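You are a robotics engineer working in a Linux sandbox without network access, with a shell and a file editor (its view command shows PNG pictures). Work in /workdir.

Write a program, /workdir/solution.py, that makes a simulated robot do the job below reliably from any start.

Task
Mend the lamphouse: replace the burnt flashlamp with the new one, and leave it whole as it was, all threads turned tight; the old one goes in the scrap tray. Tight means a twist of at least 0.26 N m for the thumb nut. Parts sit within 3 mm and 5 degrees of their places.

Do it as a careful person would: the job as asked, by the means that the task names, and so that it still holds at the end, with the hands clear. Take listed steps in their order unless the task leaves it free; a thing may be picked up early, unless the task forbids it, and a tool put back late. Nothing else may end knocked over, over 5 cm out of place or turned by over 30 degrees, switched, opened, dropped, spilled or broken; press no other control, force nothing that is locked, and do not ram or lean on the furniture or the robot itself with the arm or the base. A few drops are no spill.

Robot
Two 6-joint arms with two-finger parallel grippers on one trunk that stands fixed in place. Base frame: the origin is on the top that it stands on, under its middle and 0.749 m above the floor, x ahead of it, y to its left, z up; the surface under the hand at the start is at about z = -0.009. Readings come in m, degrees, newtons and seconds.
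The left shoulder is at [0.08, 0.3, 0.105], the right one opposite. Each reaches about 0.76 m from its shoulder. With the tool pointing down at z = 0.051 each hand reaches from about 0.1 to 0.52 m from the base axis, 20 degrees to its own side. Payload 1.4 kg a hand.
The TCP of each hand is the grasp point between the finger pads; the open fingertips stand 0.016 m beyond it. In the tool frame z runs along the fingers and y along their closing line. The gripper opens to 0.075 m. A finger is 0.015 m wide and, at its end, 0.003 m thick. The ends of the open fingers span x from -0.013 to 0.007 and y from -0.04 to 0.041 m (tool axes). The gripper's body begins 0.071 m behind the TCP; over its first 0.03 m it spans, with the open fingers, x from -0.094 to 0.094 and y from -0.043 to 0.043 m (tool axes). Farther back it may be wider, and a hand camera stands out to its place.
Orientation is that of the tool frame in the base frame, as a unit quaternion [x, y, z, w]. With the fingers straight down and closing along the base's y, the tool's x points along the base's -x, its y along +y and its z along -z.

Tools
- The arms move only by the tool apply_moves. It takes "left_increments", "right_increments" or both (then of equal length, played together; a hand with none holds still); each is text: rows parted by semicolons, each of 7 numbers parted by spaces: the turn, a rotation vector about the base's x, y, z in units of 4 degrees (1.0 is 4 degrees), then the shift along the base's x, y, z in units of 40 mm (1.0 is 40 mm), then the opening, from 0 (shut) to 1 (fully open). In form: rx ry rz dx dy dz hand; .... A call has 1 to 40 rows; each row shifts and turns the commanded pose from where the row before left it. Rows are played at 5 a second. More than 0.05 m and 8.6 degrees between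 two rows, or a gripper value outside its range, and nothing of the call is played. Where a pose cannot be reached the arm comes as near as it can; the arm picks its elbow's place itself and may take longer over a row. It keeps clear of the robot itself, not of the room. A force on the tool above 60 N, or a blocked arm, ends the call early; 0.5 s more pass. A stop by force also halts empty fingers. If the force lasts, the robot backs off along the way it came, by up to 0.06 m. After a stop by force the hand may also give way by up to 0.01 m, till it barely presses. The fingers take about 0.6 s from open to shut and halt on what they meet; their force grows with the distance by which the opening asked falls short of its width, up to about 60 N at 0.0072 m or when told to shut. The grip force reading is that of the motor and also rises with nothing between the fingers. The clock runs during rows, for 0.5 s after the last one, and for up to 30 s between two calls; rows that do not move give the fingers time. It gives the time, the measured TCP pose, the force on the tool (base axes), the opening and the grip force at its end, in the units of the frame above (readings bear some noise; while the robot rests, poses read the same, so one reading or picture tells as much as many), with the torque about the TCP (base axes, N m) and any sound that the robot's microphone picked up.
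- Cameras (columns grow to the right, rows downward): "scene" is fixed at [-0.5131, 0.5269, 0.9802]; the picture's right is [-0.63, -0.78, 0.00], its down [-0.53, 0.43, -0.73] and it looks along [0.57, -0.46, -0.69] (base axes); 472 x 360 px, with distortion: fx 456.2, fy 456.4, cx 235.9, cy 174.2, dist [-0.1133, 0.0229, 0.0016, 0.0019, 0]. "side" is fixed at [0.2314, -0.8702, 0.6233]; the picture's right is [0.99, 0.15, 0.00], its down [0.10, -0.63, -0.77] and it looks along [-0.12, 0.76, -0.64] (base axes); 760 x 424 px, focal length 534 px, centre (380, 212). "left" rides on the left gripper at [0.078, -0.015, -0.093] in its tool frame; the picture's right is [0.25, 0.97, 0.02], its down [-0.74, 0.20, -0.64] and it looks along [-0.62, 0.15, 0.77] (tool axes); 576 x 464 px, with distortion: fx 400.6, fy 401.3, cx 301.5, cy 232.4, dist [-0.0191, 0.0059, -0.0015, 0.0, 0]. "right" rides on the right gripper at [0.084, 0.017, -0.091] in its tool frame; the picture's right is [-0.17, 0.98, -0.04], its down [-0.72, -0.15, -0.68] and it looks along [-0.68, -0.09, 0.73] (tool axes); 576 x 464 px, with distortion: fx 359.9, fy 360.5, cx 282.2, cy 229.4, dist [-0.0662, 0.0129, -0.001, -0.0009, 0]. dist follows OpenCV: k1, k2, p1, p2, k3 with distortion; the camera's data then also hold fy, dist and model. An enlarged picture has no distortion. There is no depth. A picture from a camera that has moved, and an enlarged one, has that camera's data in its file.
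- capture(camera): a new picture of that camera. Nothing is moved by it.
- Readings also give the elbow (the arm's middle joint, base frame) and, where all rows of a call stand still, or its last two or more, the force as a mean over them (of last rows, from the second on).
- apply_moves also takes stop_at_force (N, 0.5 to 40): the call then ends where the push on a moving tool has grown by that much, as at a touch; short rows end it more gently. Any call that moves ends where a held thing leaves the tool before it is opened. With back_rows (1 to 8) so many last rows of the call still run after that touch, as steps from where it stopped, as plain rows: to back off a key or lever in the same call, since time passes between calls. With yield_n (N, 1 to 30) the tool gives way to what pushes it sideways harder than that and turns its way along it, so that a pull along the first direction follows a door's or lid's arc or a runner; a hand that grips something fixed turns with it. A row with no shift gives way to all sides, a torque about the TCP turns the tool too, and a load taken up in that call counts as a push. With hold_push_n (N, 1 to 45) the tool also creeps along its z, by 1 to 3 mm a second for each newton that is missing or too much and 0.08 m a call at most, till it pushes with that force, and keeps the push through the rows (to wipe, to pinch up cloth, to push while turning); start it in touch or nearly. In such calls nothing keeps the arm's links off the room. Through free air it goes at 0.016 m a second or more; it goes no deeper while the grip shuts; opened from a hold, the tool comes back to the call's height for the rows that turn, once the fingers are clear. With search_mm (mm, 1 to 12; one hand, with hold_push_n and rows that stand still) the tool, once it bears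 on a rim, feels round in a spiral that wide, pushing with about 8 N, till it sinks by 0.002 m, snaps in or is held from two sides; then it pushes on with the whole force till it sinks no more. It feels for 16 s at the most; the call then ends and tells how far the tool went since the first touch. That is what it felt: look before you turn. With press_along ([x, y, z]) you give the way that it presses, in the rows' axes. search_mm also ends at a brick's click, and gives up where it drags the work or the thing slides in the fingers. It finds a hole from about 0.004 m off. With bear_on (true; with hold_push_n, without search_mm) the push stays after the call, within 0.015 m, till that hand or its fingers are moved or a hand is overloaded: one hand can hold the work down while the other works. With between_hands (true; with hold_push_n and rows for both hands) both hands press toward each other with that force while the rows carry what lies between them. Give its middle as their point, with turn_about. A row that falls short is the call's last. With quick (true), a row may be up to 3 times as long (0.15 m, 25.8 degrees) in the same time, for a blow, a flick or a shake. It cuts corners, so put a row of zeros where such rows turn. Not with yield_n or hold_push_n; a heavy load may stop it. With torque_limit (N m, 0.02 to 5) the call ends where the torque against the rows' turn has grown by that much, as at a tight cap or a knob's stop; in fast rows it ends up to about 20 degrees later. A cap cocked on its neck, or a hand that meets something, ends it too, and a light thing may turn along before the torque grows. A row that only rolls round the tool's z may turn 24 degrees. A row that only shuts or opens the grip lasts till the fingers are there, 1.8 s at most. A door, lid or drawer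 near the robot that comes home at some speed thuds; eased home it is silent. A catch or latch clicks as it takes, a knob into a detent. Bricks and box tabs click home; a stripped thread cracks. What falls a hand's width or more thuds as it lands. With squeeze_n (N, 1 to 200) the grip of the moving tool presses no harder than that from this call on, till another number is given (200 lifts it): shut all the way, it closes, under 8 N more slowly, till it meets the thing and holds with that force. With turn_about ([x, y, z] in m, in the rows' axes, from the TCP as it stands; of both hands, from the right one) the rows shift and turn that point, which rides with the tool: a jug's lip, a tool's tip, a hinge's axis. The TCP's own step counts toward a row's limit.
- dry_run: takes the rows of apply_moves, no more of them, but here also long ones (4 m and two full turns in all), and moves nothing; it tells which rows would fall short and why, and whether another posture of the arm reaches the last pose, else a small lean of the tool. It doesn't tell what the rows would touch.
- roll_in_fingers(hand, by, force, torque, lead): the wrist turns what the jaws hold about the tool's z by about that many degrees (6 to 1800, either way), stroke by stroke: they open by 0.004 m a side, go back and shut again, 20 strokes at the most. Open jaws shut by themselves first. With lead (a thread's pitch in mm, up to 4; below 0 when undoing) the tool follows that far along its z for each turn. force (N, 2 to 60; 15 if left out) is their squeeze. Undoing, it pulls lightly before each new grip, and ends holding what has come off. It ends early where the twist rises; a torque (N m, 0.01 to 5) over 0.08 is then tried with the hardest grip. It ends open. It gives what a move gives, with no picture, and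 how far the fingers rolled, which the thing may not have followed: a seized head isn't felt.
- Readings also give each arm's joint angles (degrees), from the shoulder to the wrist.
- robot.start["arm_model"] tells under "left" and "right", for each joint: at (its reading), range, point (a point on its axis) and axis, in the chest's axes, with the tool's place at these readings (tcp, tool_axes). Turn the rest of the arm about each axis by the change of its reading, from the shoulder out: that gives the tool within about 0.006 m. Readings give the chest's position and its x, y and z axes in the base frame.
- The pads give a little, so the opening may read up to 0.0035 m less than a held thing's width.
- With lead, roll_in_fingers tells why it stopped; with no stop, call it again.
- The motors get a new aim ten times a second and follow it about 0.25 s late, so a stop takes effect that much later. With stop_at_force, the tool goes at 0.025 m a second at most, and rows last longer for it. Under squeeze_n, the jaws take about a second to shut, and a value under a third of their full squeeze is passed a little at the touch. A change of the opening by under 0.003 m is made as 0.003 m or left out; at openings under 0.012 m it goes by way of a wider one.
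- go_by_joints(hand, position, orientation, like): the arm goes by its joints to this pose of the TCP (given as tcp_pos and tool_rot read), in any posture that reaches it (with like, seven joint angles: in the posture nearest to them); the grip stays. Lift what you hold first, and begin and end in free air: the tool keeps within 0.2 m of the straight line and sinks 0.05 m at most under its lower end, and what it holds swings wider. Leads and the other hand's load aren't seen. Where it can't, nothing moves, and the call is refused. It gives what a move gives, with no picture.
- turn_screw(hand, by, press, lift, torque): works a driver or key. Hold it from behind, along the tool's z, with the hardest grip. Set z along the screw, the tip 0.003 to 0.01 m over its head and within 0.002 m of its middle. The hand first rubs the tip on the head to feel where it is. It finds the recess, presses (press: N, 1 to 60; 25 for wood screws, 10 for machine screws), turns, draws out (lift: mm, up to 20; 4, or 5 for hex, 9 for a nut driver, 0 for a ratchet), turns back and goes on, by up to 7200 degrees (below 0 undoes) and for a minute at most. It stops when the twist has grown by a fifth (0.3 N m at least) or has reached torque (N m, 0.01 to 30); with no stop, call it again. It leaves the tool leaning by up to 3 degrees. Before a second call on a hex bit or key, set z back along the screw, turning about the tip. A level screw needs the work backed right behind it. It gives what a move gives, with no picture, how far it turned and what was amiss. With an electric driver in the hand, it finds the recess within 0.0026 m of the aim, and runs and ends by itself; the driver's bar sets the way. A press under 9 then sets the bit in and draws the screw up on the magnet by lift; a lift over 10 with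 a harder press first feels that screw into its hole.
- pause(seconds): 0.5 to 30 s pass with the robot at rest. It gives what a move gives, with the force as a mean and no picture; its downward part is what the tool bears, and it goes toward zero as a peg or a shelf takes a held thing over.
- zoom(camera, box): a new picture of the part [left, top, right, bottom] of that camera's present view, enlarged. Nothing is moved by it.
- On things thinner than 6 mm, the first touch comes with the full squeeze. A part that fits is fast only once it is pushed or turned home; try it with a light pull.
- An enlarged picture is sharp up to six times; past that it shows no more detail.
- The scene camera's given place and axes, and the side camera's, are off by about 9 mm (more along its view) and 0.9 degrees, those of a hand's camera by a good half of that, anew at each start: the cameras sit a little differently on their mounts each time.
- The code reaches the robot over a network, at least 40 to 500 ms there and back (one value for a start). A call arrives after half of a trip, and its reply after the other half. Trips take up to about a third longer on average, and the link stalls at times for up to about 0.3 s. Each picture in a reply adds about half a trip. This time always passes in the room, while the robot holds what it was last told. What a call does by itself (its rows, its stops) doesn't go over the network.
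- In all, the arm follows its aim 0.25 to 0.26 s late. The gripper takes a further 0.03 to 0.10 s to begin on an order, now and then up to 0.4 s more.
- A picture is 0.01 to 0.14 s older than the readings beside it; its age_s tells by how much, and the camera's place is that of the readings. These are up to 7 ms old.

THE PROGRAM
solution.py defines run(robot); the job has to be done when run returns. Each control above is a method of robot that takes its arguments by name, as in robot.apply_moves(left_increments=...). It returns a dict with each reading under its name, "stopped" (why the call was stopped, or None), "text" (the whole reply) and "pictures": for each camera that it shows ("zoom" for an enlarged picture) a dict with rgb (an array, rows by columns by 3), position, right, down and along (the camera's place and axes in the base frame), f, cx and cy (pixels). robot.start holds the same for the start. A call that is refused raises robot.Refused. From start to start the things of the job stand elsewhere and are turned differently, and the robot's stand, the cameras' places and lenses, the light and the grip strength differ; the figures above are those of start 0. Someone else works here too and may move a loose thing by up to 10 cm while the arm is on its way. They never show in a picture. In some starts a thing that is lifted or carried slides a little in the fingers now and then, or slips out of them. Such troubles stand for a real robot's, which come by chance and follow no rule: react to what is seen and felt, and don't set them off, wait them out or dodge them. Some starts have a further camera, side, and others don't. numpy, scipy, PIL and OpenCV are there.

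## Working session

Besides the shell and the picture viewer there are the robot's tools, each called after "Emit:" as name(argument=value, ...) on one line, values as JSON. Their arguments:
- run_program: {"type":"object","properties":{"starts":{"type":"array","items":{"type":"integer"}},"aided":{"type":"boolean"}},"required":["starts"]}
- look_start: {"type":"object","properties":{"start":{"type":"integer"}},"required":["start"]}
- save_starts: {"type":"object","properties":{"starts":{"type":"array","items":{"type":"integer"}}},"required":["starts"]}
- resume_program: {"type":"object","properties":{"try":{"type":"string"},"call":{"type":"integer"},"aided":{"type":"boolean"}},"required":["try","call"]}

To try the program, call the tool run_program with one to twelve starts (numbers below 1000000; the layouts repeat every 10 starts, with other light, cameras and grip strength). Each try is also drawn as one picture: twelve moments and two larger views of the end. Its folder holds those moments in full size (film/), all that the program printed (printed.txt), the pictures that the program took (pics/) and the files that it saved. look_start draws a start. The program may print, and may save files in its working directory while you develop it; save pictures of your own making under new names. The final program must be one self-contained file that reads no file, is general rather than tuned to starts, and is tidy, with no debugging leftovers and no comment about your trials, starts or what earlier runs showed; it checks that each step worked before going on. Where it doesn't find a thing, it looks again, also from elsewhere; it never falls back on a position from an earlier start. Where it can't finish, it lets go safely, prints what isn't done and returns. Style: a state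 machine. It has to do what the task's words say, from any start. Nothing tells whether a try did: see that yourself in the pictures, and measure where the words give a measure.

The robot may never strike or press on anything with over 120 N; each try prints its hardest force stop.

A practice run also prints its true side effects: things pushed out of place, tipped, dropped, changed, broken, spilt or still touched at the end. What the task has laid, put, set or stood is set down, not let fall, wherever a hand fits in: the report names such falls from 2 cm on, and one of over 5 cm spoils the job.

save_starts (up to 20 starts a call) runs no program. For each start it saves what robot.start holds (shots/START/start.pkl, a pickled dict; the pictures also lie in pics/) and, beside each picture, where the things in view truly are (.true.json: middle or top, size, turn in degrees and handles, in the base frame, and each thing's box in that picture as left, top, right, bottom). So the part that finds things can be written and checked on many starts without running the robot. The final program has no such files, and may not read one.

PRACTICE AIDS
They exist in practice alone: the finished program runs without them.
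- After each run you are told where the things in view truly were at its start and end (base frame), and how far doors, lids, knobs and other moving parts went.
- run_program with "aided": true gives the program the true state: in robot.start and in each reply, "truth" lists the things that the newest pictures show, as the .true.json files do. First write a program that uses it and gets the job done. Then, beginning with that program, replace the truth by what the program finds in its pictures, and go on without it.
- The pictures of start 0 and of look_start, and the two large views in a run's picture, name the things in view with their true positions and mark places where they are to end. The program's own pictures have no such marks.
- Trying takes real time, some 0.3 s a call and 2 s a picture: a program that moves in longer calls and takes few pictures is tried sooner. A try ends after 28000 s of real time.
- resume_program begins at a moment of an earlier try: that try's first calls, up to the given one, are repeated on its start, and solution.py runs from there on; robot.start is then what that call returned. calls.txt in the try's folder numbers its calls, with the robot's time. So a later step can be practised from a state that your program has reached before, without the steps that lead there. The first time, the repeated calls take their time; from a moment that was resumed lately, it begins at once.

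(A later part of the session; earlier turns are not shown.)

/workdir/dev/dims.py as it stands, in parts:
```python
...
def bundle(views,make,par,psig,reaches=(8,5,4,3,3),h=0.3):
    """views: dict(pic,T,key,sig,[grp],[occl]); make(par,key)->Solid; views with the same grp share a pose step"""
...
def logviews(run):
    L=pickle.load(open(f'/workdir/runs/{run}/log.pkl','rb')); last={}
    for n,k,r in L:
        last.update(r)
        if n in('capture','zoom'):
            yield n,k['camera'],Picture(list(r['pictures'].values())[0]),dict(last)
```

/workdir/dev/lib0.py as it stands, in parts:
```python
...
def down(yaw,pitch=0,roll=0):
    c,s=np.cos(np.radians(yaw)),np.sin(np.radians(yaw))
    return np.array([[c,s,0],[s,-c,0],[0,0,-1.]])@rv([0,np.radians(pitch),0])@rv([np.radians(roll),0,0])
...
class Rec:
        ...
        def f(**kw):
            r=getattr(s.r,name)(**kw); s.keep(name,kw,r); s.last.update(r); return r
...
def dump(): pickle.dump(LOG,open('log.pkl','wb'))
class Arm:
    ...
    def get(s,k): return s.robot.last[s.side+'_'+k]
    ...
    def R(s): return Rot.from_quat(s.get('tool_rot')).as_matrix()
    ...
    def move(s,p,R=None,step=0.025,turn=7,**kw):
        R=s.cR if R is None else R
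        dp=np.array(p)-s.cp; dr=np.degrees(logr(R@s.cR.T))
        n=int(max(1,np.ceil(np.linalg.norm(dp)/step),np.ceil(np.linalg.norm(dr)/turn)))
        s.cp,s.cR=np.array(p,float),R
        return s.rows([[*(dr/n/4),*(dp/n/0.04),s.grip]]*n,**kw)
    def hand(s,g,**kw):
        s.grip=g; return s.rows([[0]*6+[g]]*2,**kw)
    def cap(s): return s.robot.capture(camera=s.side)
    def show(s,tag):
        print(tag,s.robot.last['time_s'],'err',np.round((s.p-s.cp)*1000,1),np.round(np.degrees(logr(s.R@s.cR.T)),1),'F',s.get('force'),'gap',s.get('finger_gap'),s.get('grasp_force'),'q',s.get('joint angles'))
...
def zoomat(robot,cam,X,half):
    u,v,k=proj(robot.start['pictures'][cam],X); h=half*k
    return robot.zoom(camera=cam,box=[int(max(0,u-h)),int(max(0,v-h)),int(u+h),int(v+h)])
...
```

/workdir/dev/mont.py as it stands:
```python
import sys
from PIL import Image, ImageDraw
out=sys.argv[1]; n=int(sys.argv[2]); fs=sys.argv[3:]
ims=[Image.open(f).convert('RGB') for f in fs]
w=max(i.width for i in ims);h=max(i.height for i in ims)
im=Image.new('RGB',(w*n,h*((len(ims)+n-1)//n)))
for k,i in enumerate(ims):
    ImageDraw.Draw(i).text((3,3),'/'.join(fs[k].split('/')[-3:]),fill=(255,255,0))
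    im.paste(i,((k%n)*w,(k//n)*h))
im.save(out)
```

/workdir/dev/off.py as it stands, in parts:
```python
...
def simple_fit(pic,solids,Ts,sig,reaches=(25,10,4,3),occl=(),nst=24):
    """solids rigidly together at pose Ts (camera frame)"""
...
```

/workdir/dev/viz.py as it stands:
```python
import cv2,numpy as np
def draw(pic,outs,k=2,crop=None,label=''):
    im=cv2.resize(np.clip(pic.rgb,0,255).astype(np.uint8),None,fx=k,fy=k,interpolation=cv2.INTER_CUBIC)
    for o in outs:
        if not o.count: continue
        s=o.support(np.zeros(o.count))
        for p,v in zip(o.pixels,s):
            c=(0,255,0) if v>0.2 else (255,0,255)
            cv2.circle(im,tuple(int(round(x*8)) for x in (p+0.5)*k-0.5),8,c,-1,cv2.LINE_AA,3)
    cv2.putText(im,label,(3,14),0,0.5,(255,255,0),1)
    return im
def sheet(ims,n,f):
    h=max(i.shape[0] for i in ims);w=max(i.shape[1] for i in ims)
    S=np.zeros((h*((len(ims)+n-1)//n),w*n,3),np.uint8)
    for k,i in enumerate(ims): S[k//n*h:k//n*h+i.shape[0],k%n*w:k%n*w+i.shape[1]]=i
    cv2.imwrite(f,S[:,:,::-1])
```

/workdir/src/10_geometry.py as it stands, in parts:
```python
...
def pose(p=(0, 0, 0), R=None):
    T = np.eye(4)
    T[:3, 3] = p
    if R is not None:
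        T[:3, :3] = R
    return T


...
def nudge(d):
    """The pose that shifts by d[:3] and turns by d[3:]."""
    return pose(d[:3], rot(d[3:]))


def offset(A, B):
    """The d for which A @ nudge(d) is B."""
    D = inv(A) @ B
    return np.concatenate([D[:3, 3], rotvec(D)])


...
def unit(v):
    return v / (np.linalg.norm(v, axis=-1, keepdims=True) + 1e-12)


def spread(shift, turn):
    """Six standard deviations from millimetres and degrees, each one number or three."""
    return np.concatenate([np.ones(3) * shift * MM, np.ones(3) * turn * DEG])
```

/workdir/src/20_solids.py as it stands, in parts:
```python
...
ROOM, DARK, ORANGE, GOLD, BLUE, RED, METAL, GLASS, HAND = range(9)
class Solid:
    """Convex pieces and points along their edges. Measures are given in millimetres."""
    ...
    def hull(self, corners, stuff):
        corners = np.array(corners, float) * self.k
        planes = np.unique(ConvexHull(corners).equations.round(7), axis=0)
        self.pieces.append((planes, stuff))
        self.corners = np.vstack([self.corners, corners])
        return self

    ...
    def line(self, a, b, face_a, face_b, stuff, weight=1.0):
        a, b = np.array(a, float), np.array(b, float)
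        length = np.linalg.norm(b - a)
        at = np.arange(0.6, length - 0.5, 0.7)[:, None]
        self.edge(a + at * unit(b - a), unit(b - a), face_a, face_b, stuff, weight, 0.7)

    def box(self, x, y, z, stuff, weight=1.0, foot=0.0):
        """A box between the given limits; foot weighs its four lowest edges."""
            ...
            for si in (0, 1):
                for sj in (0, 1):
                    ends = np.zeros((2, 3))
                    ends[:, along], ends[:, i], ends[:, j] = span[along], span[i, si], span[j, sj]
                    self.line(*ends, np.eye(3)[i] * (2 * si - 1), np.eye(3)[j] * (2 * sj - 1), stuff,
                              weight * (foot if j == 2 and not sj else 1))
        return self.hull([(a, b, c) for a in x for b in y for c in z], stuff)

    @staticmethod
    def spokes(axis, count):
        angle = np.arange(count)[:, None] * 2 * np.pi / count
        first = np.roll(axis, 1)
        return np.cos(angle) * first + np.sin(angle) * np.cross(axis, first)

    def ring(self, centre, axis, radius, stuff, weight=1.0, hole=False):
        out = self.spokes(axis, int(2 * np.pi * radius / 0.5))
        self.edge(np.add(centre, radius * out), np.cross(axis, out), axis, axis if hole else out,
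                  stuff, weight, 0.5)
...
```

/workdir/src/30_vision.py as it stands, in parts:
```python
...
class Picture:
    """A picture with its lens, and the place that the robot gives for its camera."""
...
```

View /workdir/view/m.png

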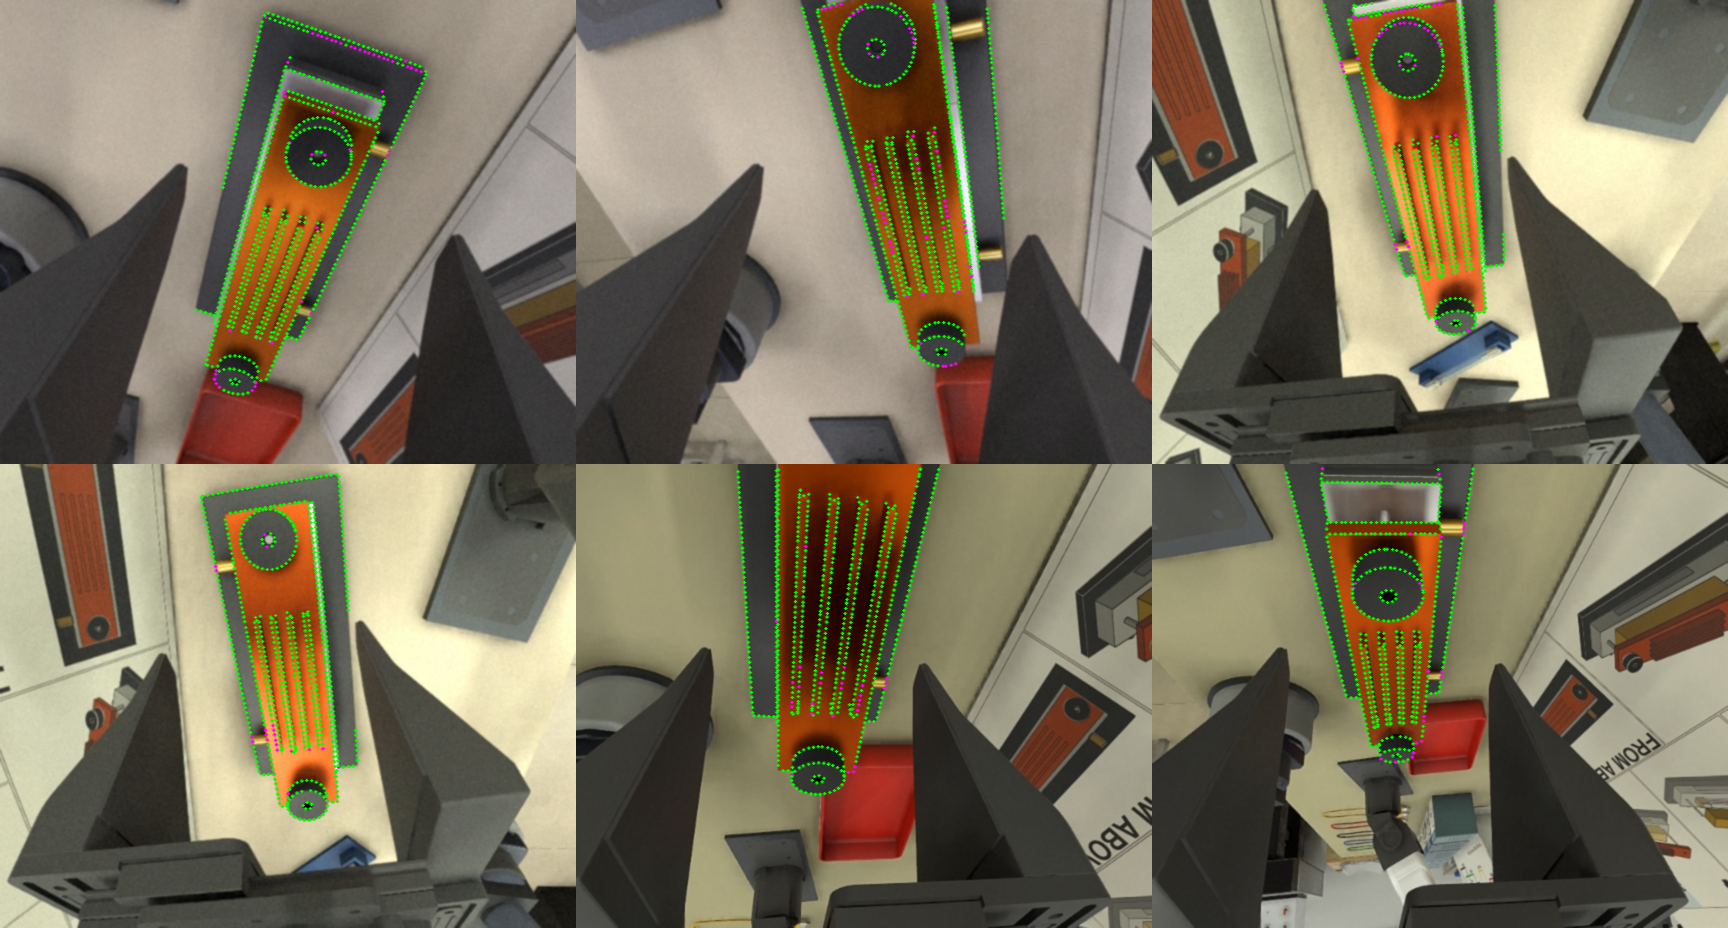

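```bash
cd /workdir; cat > dev/t3.py <<'E'
from off import *
V=pickle.load(open('dev/cal1.pkl','rb'))
JJ=[0,1,3,4,5,6]
def fk(m,q):
    T=pose((0,0,.105))
    for k,i in enumerate(JJ):
        a=unit(np.array(m['axis'][i])); p=np.array(m['point'][i]); R=rot(a*(q[k]-m['at'][i]*DEG))
        T=T@pose(p-R@p,R)
    return T@pose(m['tcp'],Rotation.from_matrix(np.array(m['tool_axes']).T).as_matrix())
for key in '503':
    vs=[v for v in V if v['key']==key]; m=vs[0]['model']
    M=inv(vs[0]['tool'])@vs[0]['given']; M=M@nudge(np.mean([offset(M,inv(v['tool'])@v['given']) for v in vs],0))
    prev=np.array([0,-7,105,81,90,0])*DEG
    for v in vs:
        q0=np.array(v['q'])[JJ]*DEG
        v['qq']=optimize.least_squares(lambda q:offset(fk(m,q)@M,v['given']),q0).x
        v['dir']=np.clip((v['qq']-prev)/(1*DEG),-1,1); prev=v['qq']
    for name,use in (('offsets',[0,0,0]),('+backlash',[1,0,0]),('+sag',[0,1,0]),('+back+sag',[1,1,0]),('+back+sag+gain',[1,1,1])):
        def res(x,show=False):
            out=[]
            for v in vs:
                q=v['qq']; dq=x[:6]*2*DEG+use[0]*x[19:25]*v['dir']*.3*DEG+use[2]*x[28:34]*.01*(q-vs[0]['qq'])
                T=fk(m,q); r=np.hypot(*(T[:2,3]-m['point'][0][:2]))
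                dq[1]+=use[1]*x[25]*(r-.2)*5*DEG
                cam=fk(m,q+dq)@nudge(x[6:12]*spread(4,.4))@M
                Tm=v['T'].copy(); Tm[:3,3]*=1+x[18]*.002
                meas=v['B']@nudge(x[12:18]*spread(.3,(.01,.01,.3)))@inv(Tm)
                out.append(offset(cam@inv(M),meas@inv(M))/spread(1,1))
            out=np.array(out)
            if show: return out
            return np.concatenate([(out/[.3,.3,.3,.1,.1,.1]).ravel(),x])
        x=optimize.least_squares(res,np.zeros(34)).x; o=res(x,1)
        print(key,name,'rms',np.sqrt((o**2).mean(0)),'off',x[:6]*2,'mount',x[6:12]*[4,4,4,.4,.4,.4],'bl',x[19:25]*.3,'sag %.2f'%(x[25]*5),x[28:] if use[2] else '')
    print(o.T)
E
python3 dev/t3.py
```

```text
5 offsets rms [0.48 0.45 0.52 0.13 0.15 0.17] off [-1.88  0.66  0.21  1.4  -0.07  1.21] mount [-5.83  2.69  4.73  0.08 -0.43 -0.07] bl [0. 0. 0. 0. 0. 0.] sag 0.00 
5 +backlash rms [0.4  0.24 0.47 0.1  0.13 0.06] off [-1.81  0.59  0.34  1.34 -0.07  1.47] mount [-6.78  2.89  4.96  0.08 -0.42 -0.08] bl [-0.2  -0.02  0.01 -0.07 -0.08 -0.03] sag 0.00 
5 +sag rms [0.48 0.44 0.51 0.13 0.15 0.18] off [-1.92  0.85 -0.01  1.51 -0.12  1.11] mount [-5.72  2.6   5.19  0.   -0.45 -0.06] bl [0. 0. 0. 0. 0. 0.] sag -2.46 
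5 +back+sag rms [0.39 0.24 0.47 0.1  0.13 0.06] off [-1.84  0.73  0.19  1.42 -0.11  1.39] mount [-6.69  2.82  5.28  0.02 -0.43 -0.08] bl [-0.2  -0.01  0.01 -0.07 -0.07 -0.03] sag -1.77 
5 +back+sag+gain rms [0.31 0.18 0.37 0.08 0.12 0.06] off [-1.8   0.82  0.09  1.41 -0.15  1.43] mount [-6.89  3.03  5.65 -0.04 -0.45 -0.08] bl [-0.18  0.01  0.    0.02 -0.08 -0.06] sag 1.50 [-0.72 -1.19  0.37 -1.69 -0.38  0.14]
[[-0.42 -0.09 -0.2   0.42  0.04 -0.06  0.03  0.33  0.07 -0.11 -0.7   0.34  0.29]
 [ 0.06 -0.01 -0.28 -0.24 -0.03  0.17 -0.03  0.05  0.07 -0.14  0.37  0.24 -0.22]
 [-0.44 -0.26  0.21  0.08 -0.29 -0.13 -0.2   0.54  0.37  0.23 -0.34  0.73 -0.46]
 [ 0.   -0.03 -0.01  0.02 -0.03 -0.07  0.02  0.16 -0.12 -0.13  0.03  0.15 -0.  ]
 [ 0.11  0.04  0.04 -0.08 -0.26  0.    0.07  0.05 -0.08 -0.09  0.19 -0.12  0.11]
 [-0.03 -0.02  0.03  0.05  0.04 -0.11  0.05  0.08 -0.05 -0.01 -0.08  0.07 -0.02]]
0 offsets rms [0.71 0.59 0.38 0.1  0.15 0.14] off [-0.02  0.4  -0.26  1.03  2.61 -0.99] mount [ -0.83   1.35 -11.53   0.16   0.05  -0.05] bl [0. 0. 0. 0. 0. 0.] sag 0.00 
0 +backlash rms [0.46 0.37 0.35 0.09 0.13 0.1 ] off [ 0.04  0.49 -0.3   1.03  2.56 -0.97] mount [ -1.28   0.97 -10.92   0.23   0.07  -0.05] bl [-0.19  0.01  0.03 -0.09 -0.05  0.01] sag 0.00 
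0 +sag rms [0.71 0.59 0.38 0.09 0.14 0.14] off [-0.01  0.37 -0.2   1.    2.63 -0.97] mount [ -0.84   1.31 -11.68   0.14   0.04  -0.05] bl [0. 0. 0. 0. 0. 0.] sag 2.01 
0 +back+sag rms [0.46 0.37 0.35 0.09 0.12 0.1 ] off [ 0.05  0.47 -0.24  0.98  2.57 -0.95] mount [ -1.29   0.93 -11.11   0.21   0.07  -0.05] bl [-0.19  0.01  0.03 -0.09 -0.05  0.01] sag 2.00 
0 +back+sag+gain rms [0.33 0.28 0.3  0.1  0.11 0.11] off [ 0.14  0.66 -0.46  1.04  2.59 -1.08] mount [ -1.41   0.98 -10.26   0.25   0.03  -0.05] bl [-0.16  0.02  0.01 -0.01 -0.06 -0.08] sag 2.84 [-0.76 -0.72  0.59 -2.05 -0.26  0.21]
[[-0.32  0.01  0.46  0.72  0.   -0.19 -0.1  -0.64  0.2  -0.15  0.18 -0.21  0.02]
 [ 0.1  -0.31 -0.19  0.13  0.33 -0.05  0.39  0.07 -0.43 -0.22  0.35 -0.4   0.25]
 [-0.48 -0.32 -0.02  0.13 -0.26 -0.08 -0.07  0.5   0.57 -0.03  0.33 -0.08 -0.24]
 [-0.1   0.07  0.09  0.04  0.09 -0.1   0.02 -0.19  0.09  0.03  0.12 -0.11 -0.05]
 [ 0.12 -0.02 -0.05 -0.   -0.16  0.21 -0.04  0.03 -0.22  0.05 -0.05  0.04  0.1 ]
 [ 0.06  0.07 -0.03 -0.11  0.07 -0.06 -0.02 -0.31  0.05  0.19  0.02  0.04  0.04]]
3 offsets rms [0.38 0.52 0.67 0.14 0.15 0.15] off [ 0.81 -0.38  0.89 -1.82 -1.33 -0.77] mount [ 0.44  3.23 -4.92  0.17  0.29  0.01] bl [0. 0. 0. 0. 0. 0.] sag 0.00 
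3 +backlash rms [0.33 0.39 0.63 0.15 0.12 0.07] off [ 0.87 -0.42  0.96 -1.81 -1.31 -0.58] mount [-0.17  3.44 -4.73  0.13  0.27 -0.  ] bl [-0.17  0.04  0.   -0.04 -0.14 -0.04] sag 0.00 
3 +sag rms [0.35 0.52 0.51 0.16 0.13 0.14] off [ 0.93 -0.49  1.26 -2.01 -1.2  -0.55] mount [ 0.26  3.45 -5.83  0.34  0.28 -0.  ] bl [0. 0. 0. 0. 0. 0.] sag 6.27 
3 +back+sag rms [0.32 0.38 0.49 0.16 0.11 0.06] off [ 0.99 -0.52  1.35 -2.05 -1.18 -0.36] mount [-0.36  3.63 -5.78  0.31  0.26 -0.01] bl [-0.17  0.01  0.01 -0.02 -0.14 -0.05] sag 6.33 
3 +back+sag+gain rms [0.31 0.32 0.43 0.14 0.11 0.04] off [ 0.94 -0.45  1.01 -1.81 -1.16 -0.47] mount [-0.61  3.35 -4.23  0.3   0.2  -0.01] bl [-0.18  0.04  0.02  0.01 -0.12 -0.1 ] sag 5.28 [-0.14 -0.48 -0.85 -1.57 -0.92  0.21]
[[ 0.06 -0.17  0.05 -0.13  0.41  0.31 -0.07 -0.36 -0.57  0.1  -0.43  0.37  0.42]
 [-0.24  0.42 -0.02  0.14 -0.56  0.42 -0.13 -0.14  0.39 -0.03  0.27  0.06 -0.56]
 [-0.17  0.04  0.13  0.29 -0.37  0.23  0.05  0.57  0.61 -1.02  0.26 -0.12 -0.51]
 [ 0.07  0.   -0.12 -0.18 -0.28  0.18  0.06  0.11 -0.03  0.11 -0.19  0.14  0.14]
 [ 0.08 -0.07  0.   -0.08 -0.23 -0.04  0.19  0.03 -0.1  -0.07  0.07  0.13  0.09]
 [ 0.06 -0.   -0.02 -0.02 -0.04 -0.    0.02  0.   -0.08 -0.02  0.03  0.04  0.04]]
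```

```bash
cd /workdir
cat > dev/e3.py <<'E'
def run(robot):
    robot=Rec(robot)
    def txt(r): return [l for l in r['text'].split('\n') if not l.startswith(('left_','right_','chest'))]
    try:
        side='right' if robot.start['pictures']['side']['position'][1]<0 else 'left'
        sg=1 if side=='left' else -1
        a=Arm(robot,side)
        def gbj(p,R):
            r=robot.go_by_joints(hand=side,position=list(p),orientation=list(Rot.from_matrix(R).as_quat()),like=a.get('joint angles')); a.cp,a.cR=np.array(p,float),R; a.show('gbj'); return r
        a.move([0.25,0.33*sg,0.14],down(180))
        P=np.array([0.24,0.48*sg,0.12]); y0=180+45*sg
        a.move(P,down(y0)); a.show('moved')
        for i in range(3): robot.pause(seconds=1); a.show('creep')
        robot.pause(seconds=10); a.show('creep')
        gbj(P,down(y0))
        for g in (1,0.35,0):
            a.hand(g); a.cap(); robot.zoom(camera=side,box=[120,80,480,370])
        a.hand(1)
        for dy in (-110,-70,-35,0,35,70,110):
            a.move(P,down(y0+dy),turn=20); zoomat(robot,'side',P+[0,0,0.025],0.06); zoomat(robot,'side',P+[0,0,0.12],0.17)
        a.show('pre')
        a.move(P,down(y0),turn=22); a.show('roll')
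        a.move(P,down(y0-110),turn=22,quick=True); a.show('quick')
        a.move(P,down(y0),turn=22)
        out=[]
        for z in (0.02,0.05,0.08,0.12,0.15):
            for dy in (-40,-20,0,20,40):
                e=np.array([1,sg,0])/2**.5
                p=np.array([0.06,0.3*sg,z])+0.22*e
                rows=[[0,0,dy/4,*((p-P)/0.04),1]]+[[0,0,0,*(-e*0.005/0.04),1]]*32
                r=robot.dry_run(**{side+'_increments':';'.join(' '.join('%.5f'%v for v in r) for r in rows)})
                out.append(f'{z} {dy} '+r['text'])
        open('dry.txt','w').write('\n'.join(out)); print({k:str(v)[:300] for k,v in r.items() if k!='text'})
        rng=np.random.default_rng(0)
        for i in range(24):
            k=1 if i<12 else 0.15
            a.move(P+rng.normal(size=3)*0.012*k,down(y0+rng.normal()*5*k,rng.normal()*2*k,rng.normal()*3*k)); robot.pause(seconds=1)
    finally: dump()
E
cat dev/lib0.py dev/e3.py > solution.py
```

```text
(no output)
```

Emit:
run_program(starts=[0,1])

```text
start 0: the program crashed; ended at 27 s after 20 calls; force stops 0; side effects: none; picture: runs/006_start0/film.png
truly, at the start (base frame, m): lamphouse body middle [0.197, -0.145, 0.033], turned -71.0 degrees; new flashlamp middle [0.114, 0.125, 0.012], turned 58.0 degrees; reflector hood middle [0.197, -0.145, 0.04], turned -71.0 degrees; clamp plate middle [0.197, -0.145, 0.064], turned -71.0 degrees; thumb nut middle [0.169, -0.062, 0.073], turned 103.0 degrees; thumb nut middle [0.226, -0.227, 0.072], turned -31.0 degrees; scrap top [0.269, -0.371, -0.005], turned -78.0 degrees; scrap tray middle [0.269, -0.371, 0.005], turned -78.0 degrees; leaflet middle [0.379, -0.069, 0.124], turned -81.0 degrees; leaflet middle [0.567, 0.015, 0.124], turned 99.0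 degrees; lamp cradle middle [0.114, 0.125, 0.001], turned -122.0 degrees; white flat box left lid wing middle [0.705, 0.168, -0.007], turned to 0.0 degrees (shut 90.0, open 0.0); cage parts tray middle [0.528, 0.611, 0.008], turned -81.0 degrees; white flat box lid flap middle [0.782, 0.275, -0.007], turned to 0.0 degrees (shut 90.0, open 0.0); white flat box lid middle [0.796, 0.179, -0.007], turned to 0.0 degrees (shut 90.0, open 0.0)
truly, at the end (base frame, m): lamphouse body middle [0.197, -0.145, 0.033], turned -71.0 degrees; new flashlamp middle [0.114, 0.125, 0.012], turned 58.0 degrees; reflector hood middle [0.197, -0.145, 0.04], turned -71.0 degrees; clamp plate middle [0.197, -0.145, 0.064], turned -71.0 degrees; thumb nut middle [0.169, -0.062, 0.073], turned 103.0 degrees; thumb nut middle [0.226, -0.227, 0.072], turned -31.0 degrees; scrap top [0.269, -0.371, -0.005], turned -78.0 degrees; scrap tray middle [0.269, -0.371, 0.005], turned -78.0 degrees; yellow coax plug middle [0.273, -0.747, -0.002], turned -81.0 degrees; leaflet middle [0.567, 0.015, 0.124], turned 99.0 degrees; yellow coax lead middle [0.174, -0.788, -0.006]; yellow coax plug middle [0.281, -0.798, -0.002], turned -81.0 degrees; lamp cradle middle [0.114, 0.125, 0.001], turned -122.0 degrees; white flat box left lid wing middle [0.705, 0.168, -0.007], turned to 0.0 degrees (shut 90.0, open 0.0); cage parts tray middle [0.528, 0.611, 0.008], turned -81.0 degrees; leaflet middle [0.379, -0.069, 0.124], turned -81.0 degrees
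truly, parts that move: white flat box left lid wing turns from 90 (shut) to 0 (open) degrees: 0 at the start, 0 to 0 on the way, 0 at the end; white flat box lid flap turns from 90 (shut) to 0 (open) degrees: 0 at the start, 0 to 0 on the way, 0 at the end; white flat box lid turns from 90 (shut) to 0 (open) degrees: 0 at the start, 0 to 0 on the way, 0 at the end
moved 3.2 err [-1.6  2.5  0.1] [0.  0.  0.5] F [-0.5, 0.9, -0.9] gap 0.075 0.0 q [-44.8, 5.1, 0.0, 100.4, 74.5, 90.0, -0.3]
creep 4.8 err [-1.4  2.   0.1] [-0.1  0.1  0.3] F [-0.8, 1.3, -0.7] gap 0.075 0.0 q [-44.8, 5.2, 0.0, 100.3, 74.5, 90.1, -0.2]
creep 6.3 err [-1.4  2.   0.1] [-0.1  0.1  0.3] F [-0.6, 1.0, -0.1] gap 0.075 0.1 q [-44.8, 5.2, 0.0, 100.3, 74.5, 90.1, -0.2]
creep 7.9 err [-1.4  2.   0.1] [-0.1  0.1  0.3] F [-0.1, 0.8, -0.1] gap 0.075 0.1 q [-44.8, 5.2, 0.0, 100.3, 74.5, 90.1, -0.2]
creep 18.5 err [-1.4  2.   0.1] [-0.1  0.1  0.3] F [-0.3, 1.5, 0.4] gap 0.075 0.0 q [-44.8, 5.2, 0.0, 100.3, 74.5, 90.1, -0.2]
gbj 19.3 err [-1.4  2.   0.1] [-0.1  0.1  0.3] F [-0.3, 0.5, -0.2] gap 0.075 0.0 q [-44.8, 5.2, 0.0, 100.3, 74.5, 90.1, -0.2]
Traceback (most recent call last):
  File "solution.py", line 77, in run
    a.move(P,down(y0+dy),turn=20); zoomat(robot,'side',P+[0,0,0.025],0.06); zoomat(robot,'side',P+[0,0,0.12],0.17)
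                                                                            ~~~~~~^^^^^^^^^^^^^^^^^^^^^^^^^^^^^^^^
  File "solution.py", line 53, in zoomat
    return robot.zoom(camera=cam,box=[int(max(0,u-h)),int(max(0,v-h)),int(u+h),int(v+h)])
           ~~~~~~~~~~^^^^^^^^^^^^^^^^^^^^^^^^^^^^^^^^^^^^^^^^^^^^^^^^^^^^^^^^^^^^^^^^^^^^
  File "solution.py", line 19, in f
    r=getattr(s.r,name)(**kw); s.keep(name,kw,r); s.last.update(r); return r
Refused: 431 is not a number from 0 to 424

start 1: the program ran to its end; ended at 123 s after 114 calls; force stops 0; side effects: none; picture: runs/006_start1/film.png
truly, at the start (base frame, m): lamphouse body middle [0.182, 0.236, 0.028], turned -112.0 degrees; new flashlamp middle [0.244, 0.429, 0.009], turned 28.0 degrees; reflector hood middle [0.182, 0.236, 0.035], turned -112.0 degrees; clamp plate middle [0.182, 0.236, 0.057], turned -112.0 degrees; thumb nut middle [0.211, 0.309, 0.063], turned -112.0 degrees; thumb nut middle [0.152, 0.163, 0.064], turned 12.0 degrees; scrap top [0.163, -0.085, -0.006], turned -101.0 degrees; leaflet middle [0.378, 0.164, 0.123], turned -102.0 degrees; lamp cradle middle [0.244, 0.428, 0.0], turned -152.0 degrees; leaflet middle [0.584, 0.177, 0.123], turned 78.0 degrees; white tray middle [0.669, -0.435, 0.004], turned 78.0 degrees; scrap tray middle [0.163, -0.085, 0.004], turned -101.0 degrees; grating case middle [0.742, -0.183, 0.004], turned 161.0 degrees; white flat box left front ear middle [0.69, -0.039, -0.008], turned to -0.0 degrees (shut 90.0, open 0.0)
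truly, at the end (base frame, m): lamphouse body middle [0.182, 0.236, 0.028], turned -112.0 degrees; new flashlamp middle [0.244, 0.429, 0.009], turned 28.0 degrees; reflector hood middle [0.182, 0.236, 0.035], turned -112.0 degrees; clamp plate middle [0.182, 0.236, 0.057], turned -112.0 degrees; thumb nut middle [0.211, 0.309, 0.063], turned -112.0 degrees; thumb nut middle [0.152, 0.163, 0.064], turned 12.0 degrees; scrap top [0.163, -0.085, -0.006], turned -101.0 degrees; lamp cradle middle [0.244, 0.428, 0.0], turned -152.0 degrees; white tray middle [0.669, -0.435, 0.004], turned 78.0 degrees; scrap tray middle [0.163, -0.085, 0.004], turned -101.0 degrees; leaflet middle [0.378, 0.164, 0.123], turned -102.0 degrees; grating case middle [0.742, -0.183, 0.004], turned 161.0 degrees; white flat box left front ear middle [0.69, -0.039, -0.008], turned to -0.0 degrees (shut 90.0, open 0.0)
truly, parts that move: white flat box left front ear turns from 90 (shut) to 0 (open) degrees: -0 at the start, -0 to -0 on the way, -0 at the end
moved 3.5 err [-1.  -1.2  0.2] [-0.2  0.2 -0.4] F [0.5, 0.4, 0.2] gap 0.075 0.0 q [-45.0, 5.6, 0.0, 99.8, 74.7, 90.0, -0.4]
creep 5.3 err [-1.  -1.2  0.2] [-0.2  0.2 -0.4] F [-0.5, -0.4, -0.6] gap 0.075 0.0 q [-45.0, 5.6, 0.0, 99.8, 74.7, 90.0, -0.4]
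creep 7.0 err [-1.  -1.2  0.2] [-0.2  0.2 -0.4] F [-0.4, -0.8, -0.6] gap 0.075 0.0 q [-45.0, 5.6, 0.0, 99.8, 74.7, 90.0, -0.4]
creep 8.8 err [-1.  -1.2  0.2] [-0.2  0.2 -0.4] F [-0.5, -1.7, 1.2] gap 0.075 0.0 q [-45.0, 5.6, 0.0, 99.8, 74.7, 90.0, -0.4]
creep 19.5 err [-1.  -1.2  0.2] [-0.2  0.2 -0.4] F [-1.1, -0.9, -0.6] gap 0.075 0.1 q [-45.0, 5.6, 0.0, 99.8, 74.7, 90.0, -0.4]
gbj 20.5 err [-0.9 -1.3  0.3] [-0.2  0.2 -0.4] F [-0.4, 0.5, 0.3] gap 0.075 0.1 q [-44.9, 5.6, 0.0, 99.8, 74.8, 90.0, -0.3]
pre 42.9 err [ 1.6  1.3 -0.7] [ 0.   0.2 -0.5] F [-0.1, 0.7, 0.1] gap 0.075 0.0 q [-54.6, -5.7, 0.0, 111.3, 74.5, 90.2, 99.9]
roll 45.6 err [-1.7 -0.9 -0.3] [ 0.1 -0.1  0.6] F [0.0, -0.5, -0.8] gap 0.075 0.1 q [-45.2, 5.2, 0.0, 100.3, 74.3, 90.1, 0.4]
quick 47.6 err [ 1.2  1.7 -0.1] [-0.1  0.1  0.5] F [0.7, 1.6, 1.3] gap 0.075 0.0 q [-35.3, -5.7, 0.0, 111.2, 74.6, 90.0, -99.8]
{'stopped': 'None', 'left hand would fall short': 'row 25, 26, 27, 28, 29, 30, 31, 32, 33 (row 25: joint 4 at its end (1 is at the shoulder); short by 0.006 m and 0.0 degrees; no clear posture reaches the last pose from here)', 'pictures': '{}'}
```

```bash
cd /workdir; cut -c1-130 runs/006_start1/dry.txt | grep '^0' | head -30; Z=($(ls runs/006_start1/pics/*zoom.png)); Y=($(ls runs/006_start0/pics/*zoom.png)); python3 dev/mont.py view/m.png 3 ${Z[3]} ${Z[5]} ${Z[7]} ${Z[11]} ${Z[13]} ${Z[15]} ${Z[8]} ${Y[7]} ${Y[11]}
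```

```text
0.02 -40 left hand would fall short: row 19, 20, 21, 22, 23, 24, 25, 26, 27, 28, 29, 30, 31, 32, 33 (row 19: the arm would meet th
0.02 -20 left hand would fall short: row 14, 15, 16, 17, 18, 19, 20, 21, 22, 23, 24, 25, 26, 27, 28, 29, 30, 31, 32, 33 (row 14: t
0.02 0 left hand would fall short: row 13, 14, 15, 16, 17, 18, 19, 20, 21, 22, 23, 24, 25, 26, 27, 28, 29, 30, 31, 32, 33 (row 13:
0.02 20 left hand would fall short: row 22, 23, 24, 25, 26, 27, 28, 29, 30, 31, 32, 33 (row 22: the arm would meet the robot's bod
0.02 40 left hand would fall short: row 20, 21, 22, 23, 24, 25, 26, 27, 28, 29, 30, 31, 32, 33 (row 20: the arm would meet the rob
0.05 -40 left hand would fall short: row 21, 22, 23, 24, 25, 26, 27, 28, 29, 30, 31, 32, 33 (row 21: the arm would meet the robot'
0.05 -20 left hand would fall short: row 15, 16, 17, 18, 19, 20, 21, 22, 23, 24, 25, 26, 27, 28, 29, 30, 31, 32, 33 (row 15: the a
0.05 0 left hand would fall short: row 16, 17, 18, 19, 20, 21, 22, 23, 24, 25, 26, 27, 28, 29, 30, 31, 32, 33 (row 16: the arm wou
0.05 20 left hand would fall short: row 24, 25, 26, 27, 28, 29, 30, 31, 32, 33 (row 24: the arm would meet the robot's body; short
0.05 40 left hand would fall short: row 22, 23, 24, 25, 26, 27, 28, 29, 30, 31, 32, 33 (row 22: the arm would meet the robot's bod
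0.08 -40 left hand would fall short: row 26, 27, 28, 29, 30, 31, 32, 33 (row 26: the arm would meet the robot's body; short by 0.0
0.08 -20 left hand would fall short: row 21, 22, 23, 24, 25, 26, 27, 28, 29, 30, 31, 32, 33 (row 21: the arm would meet the robot'
0.08 0 left hand would fall short: row 21, 22, 23, 24, 25, 26, 27, 28, 29, 30, 31, 32, 33 (row 21: the arm would meet the robot's 
0.08 20 left hand would fall short: row 31, 32, 33 (row 31: the arm would meet the robot's body; short by 0.005 m and 0.0 degrees;
0.08 40 left hand would fall short: row 27, 28, 29, 30, 31, 32, 33 (row 27: the arm would meet the robot's body; short by 0.005 m 
0.12 -40 left hand would fall short: row 27, 28, 29, 30, 31, 32, 33 (row 27: the arm would meet the robot's body; short by 0.004 m
0.12 -20 left hand would fall short: row 30, 31, 32, 33 (row 30: the arm would meet the robot's body; short by 0.005 m and 0.0 deg
0.12 0 left hand would fall short: row 30, 31, 32, 33 (row 30: the arm would meet the robot's body; short by 0.005 m and 0.0 degre
0.12 20 left hand would fall short: row 31, 32, 33 (row 31: the arm would meet the robot's body; short by 0.005 m and 0.0 degrees;
0.12 40 left hand would fall short: row 27, 28, 29, 30, 31, 32, 33 (row 27: the arm would meet the robot's body; short by 0.003 m 
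0.15 -40 left hand would fall short: row 25, 26, 27, 28, 29, 30, 31, 32, 33 (row 25: joint 4 at its end (1 is at the shoulder); sh
0.15 -20 left hand would fall short: row 26, 27, 28, 29, 30, 31, 32, 33 (row 26: joint 4 at its end (1 is at the shoulder); short 
0.15 0 left hand would fall short: row 26, 28, 30, 32 (row 26: joint 4 at its end (1 is at the shoulder); short by 0.005 m and 0.0
0.15 20 left hand would fall short: row 26, 27, 28, 29, 30, 31, 32, 33 (row 26: joint 4 at its end (1 is at the shoulder); short b
0.15 40 left hand would fall short: row 25, 26, 27, 28, 29, 30, 31, 32, 33 (row 25: joint 4 at its end (1 is at the shoulder); sho
```

View /workdir/view/m.png

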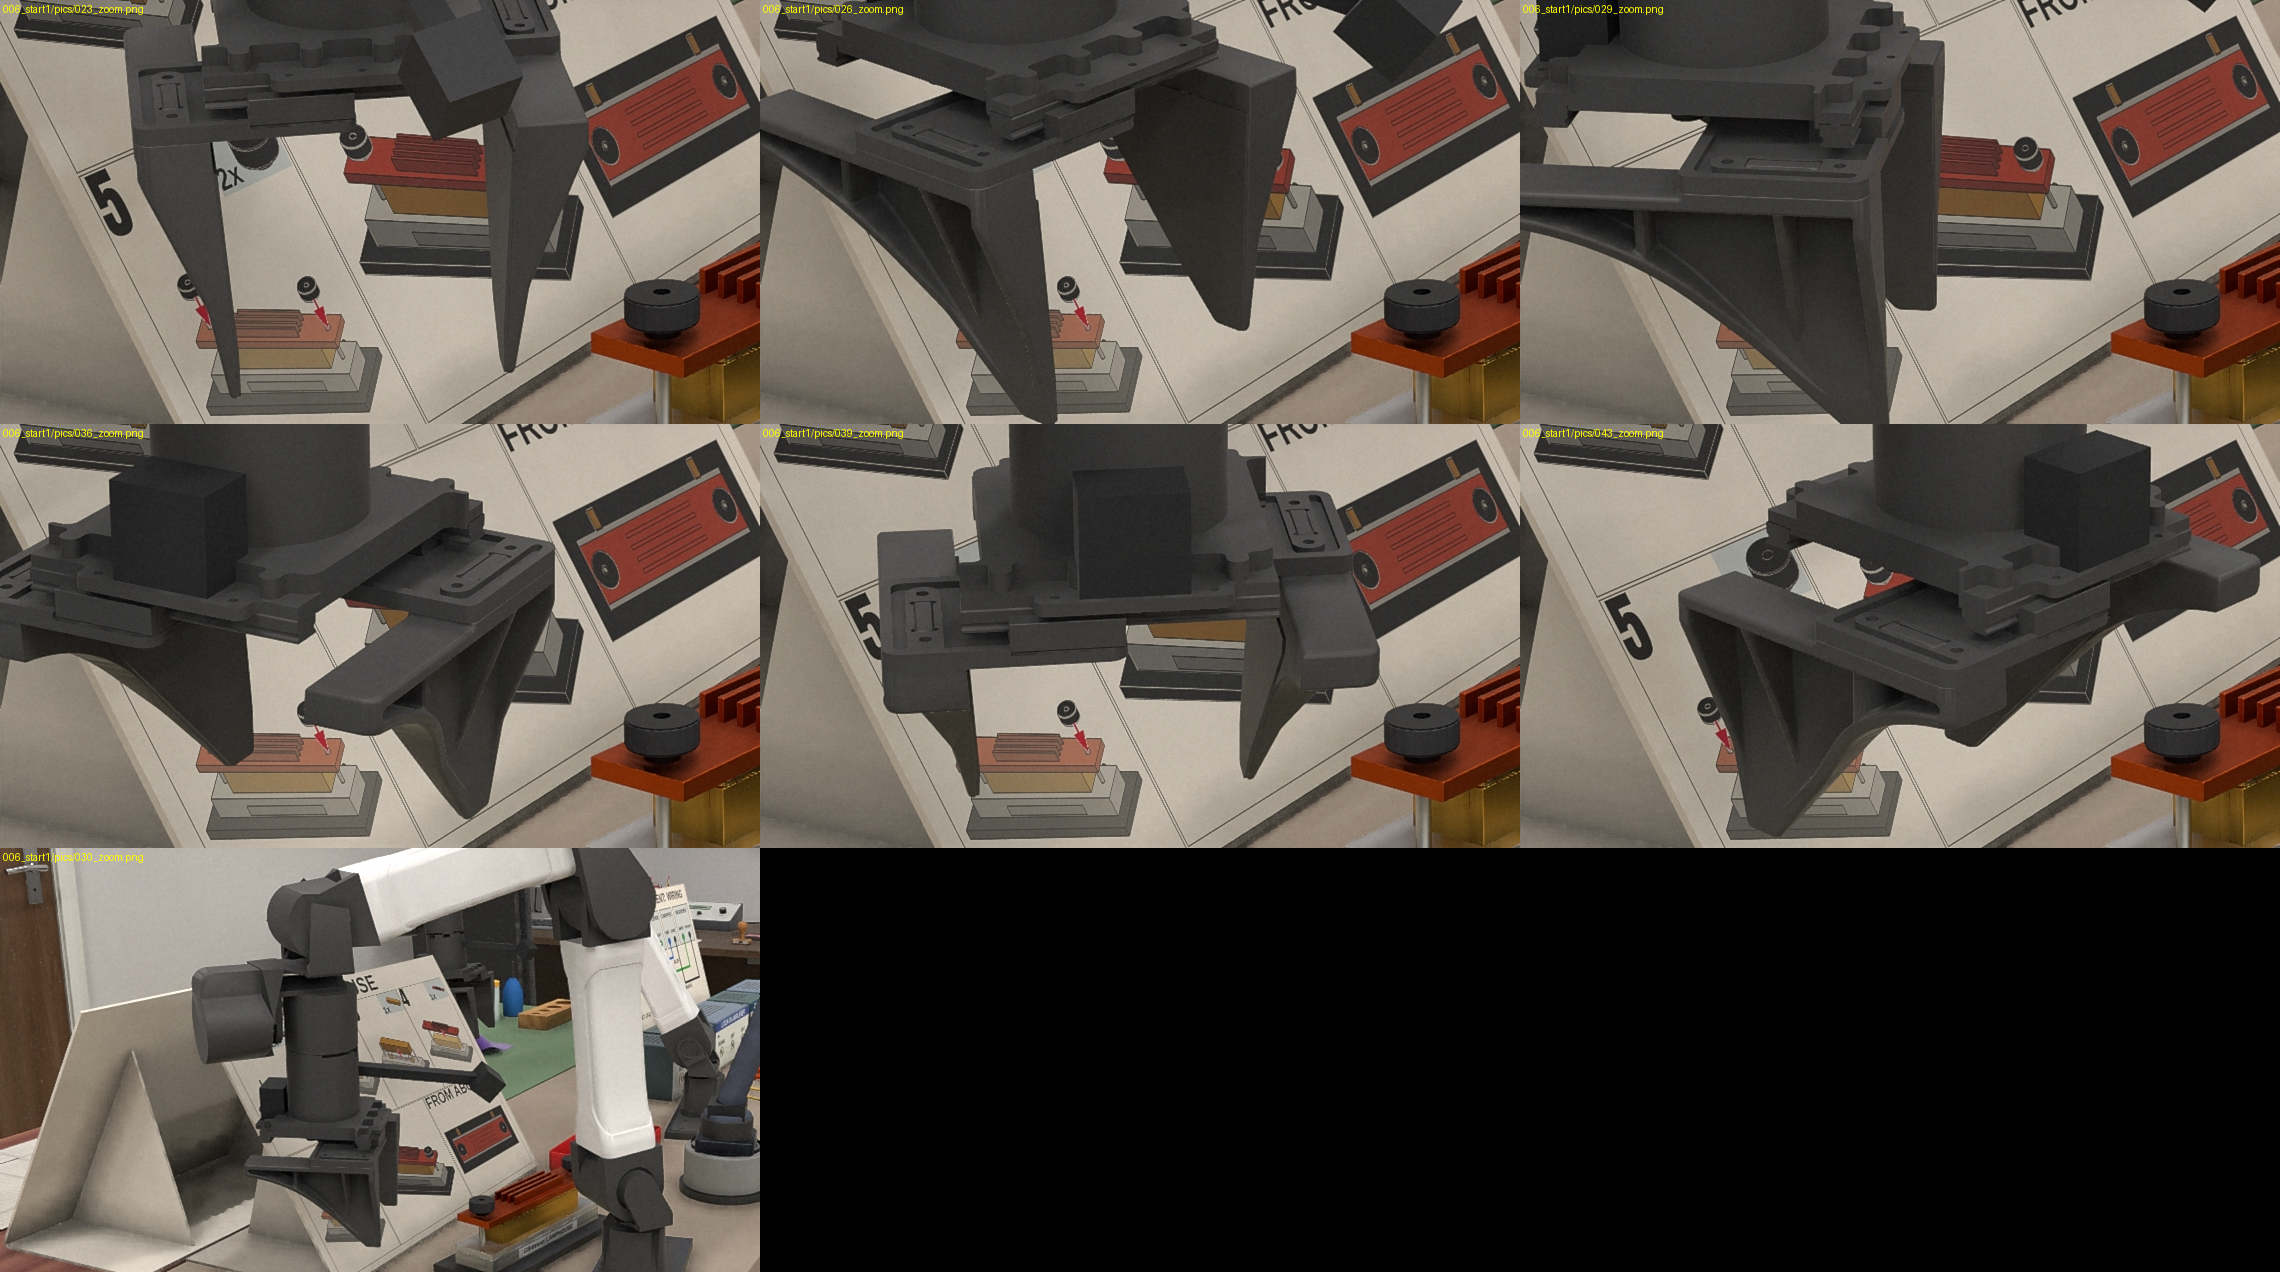

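```bash
cd /workdir; python3 - <<'E'
p='src/20_solids.py'; s=open(p).read()
s=s.replace('''    @staticmethod
    def spokes(''','''    def taper(self, low, high, stuff, weight=1.0, end=0.0):
        """The piece between two four-cornered sections; end weighs the edges of the first one."""
        low, high = np.array(low, float), np.array(high, float)
        middle = (low + high).mean(0) / 2
        sides = unit(np.cross(np.roll(high, -1, 0) - low, high - np.roll(low, -1, 0)))
        sides *= np.sign(((low - middle) * sides).sum(1))[:, None]
        cap = unit(np.cross(low[2] - low[0], low[3] - low[1]))
        cap *= np.sign((low[0] - middle) @ cap)
        for k in range(4):
            self.line(low[k], high[k], sides[k - 1], sides[k], stuff, weight)
            self.line(low[k - 1], low[k], sides[k - 1], cap, stuff, weight * end)
        return self.hull(np.vstack([low, high]), stuff)

    @staticmethod
    def spokes(''')
open(p,'w').write(s)
E
cat > dev/t4.py <<'E'
from dims import *
par=dict(f0=3.5,b0=-5,t0=2.5,f1=5.5,t1=3,zk=-8,f2=6.5,b2=-32,t2=6.5,zt=-48,f3=8,b3=-78,t3=22,i0=0,i2=0,i3=1,b1=-8,o2=0,o3=0)
def fingers(P,gap):
    globals().update(P); f=Solid(); g=gap*500
    for s in(-1,1):
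        sec=lambda z,fr,bk,i,t,o=0:[(fr,s*(g+i),z),(fr+o,s*(g+t),z),(bk,s*(g+t),z),(bk,s*(g+i),z)]
        S=[sec(16,f0,b0,i0,t0),sec(14,f1,b1,i0,t1),sec(zk,f2,b2,i2,t2,o2),sec(zt,f3,b3,i3,t3,o3)]
        f.taper(S[0],S[1],HAND,1,1).taper(S[1],S[2],HAND).taper(S[2],S[3],HAND,.5)
        f.box((-105,f3+1),(s*g,s*(g+t3+1)),(zt-10,zt),HAND,0)
    f.box((-95,9),(-45,45),(-80,-52),HAND,0)
    return f
views=[]
def tool_of(last,cam): return pose(last[cam+'_tcp_pos'],Rotation.from_quat(last[cam+'_tool_rot']).as_matrix())
def add(pic,last,cam,sig,grp=None,T=None):
    gap=round(last[cam+'_finger_gap'],4); T0=inv(pic.given)@tool_of(last,cam)
    if T is None: T,_=simple_fit(pic,[fingers(par,gap)],T0,sig,(40,15,5),nst=40)
    v=dict(pic=pic,T=T,T0=T0,key=gap,sig=sig)
    if grp: v['grp']=grp
    views.append(v); return T
for n,cam,pic,last in list(logviews('006_start1'))[6::2]: add(pic,last,'left',spread(10,2))
for run in ('006_start1','006_start0','004_start5','004_start3'):
    T=None
    for n,cam,pic,last in list(logviews(run))[:6]: T=add(pic,last,cam,spread(3,.4),run,T)
for s in range(20):
    d=pickle.load(open(f'shots/{s}/start.pkl','rb'))
    for h in('left','right'): add(Picture(d['pictures'][h]),d,h,spread(3,.4))
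bundle(views,fingers,par,{'*':3,'i0':.7,'i2':.7},(12,8,6,4,3,3),h=.1)
D=np.array([offset(inv(v['T0']),inv(v['T']))/spread(1,1) for v in views[31:]]); print(D.mean(0),D.std(0))
D=np.array([offset(v['T0'],v['T'])/spread(1,1) for v in views[31:]]); print(D.mean(0),D.std(0))
sheet([draw(views[i]['pic'],[views[i]['o']],1) for i in (0,1,2,8,10,12,14,31,40)],3,'view/m.png')
E
time python3 dev/t4.py
```

```text
rms 0.5605320067778131
f0=6.34~0.43, b0=-3.79~0.55, t0=1.80~0.12, f1=6.85~0.43, t1=2.31~0.06, zk=-11.73~0.22, f2=8.32~0.51, b2=-29.87~0.48, t2=6.44~0.06, zt=-55.39~2.16, f3=9.18~0.76, b3=-68.60~1.95, t3=24.07~0.88, i0=-0.48~0.04, i2=0.38~0.04, i3=3.23~0.17, b1=-6.96~0.43, o2=-0.78~0.31, o3=-1.08~0.64
[-0.57 -0.95  2.24  0.02 -0.09 -0.09] [3.31 3.46 5.27 0.2  0.31 0.24]
[ 0.37  0.51 -2.39 -0.12  0.02  0.01] [4.22 3.3  4.61 0.34 0.19 0.22]
real	0m13.994s
user	0m14.951s
sys	0m0.965s
```

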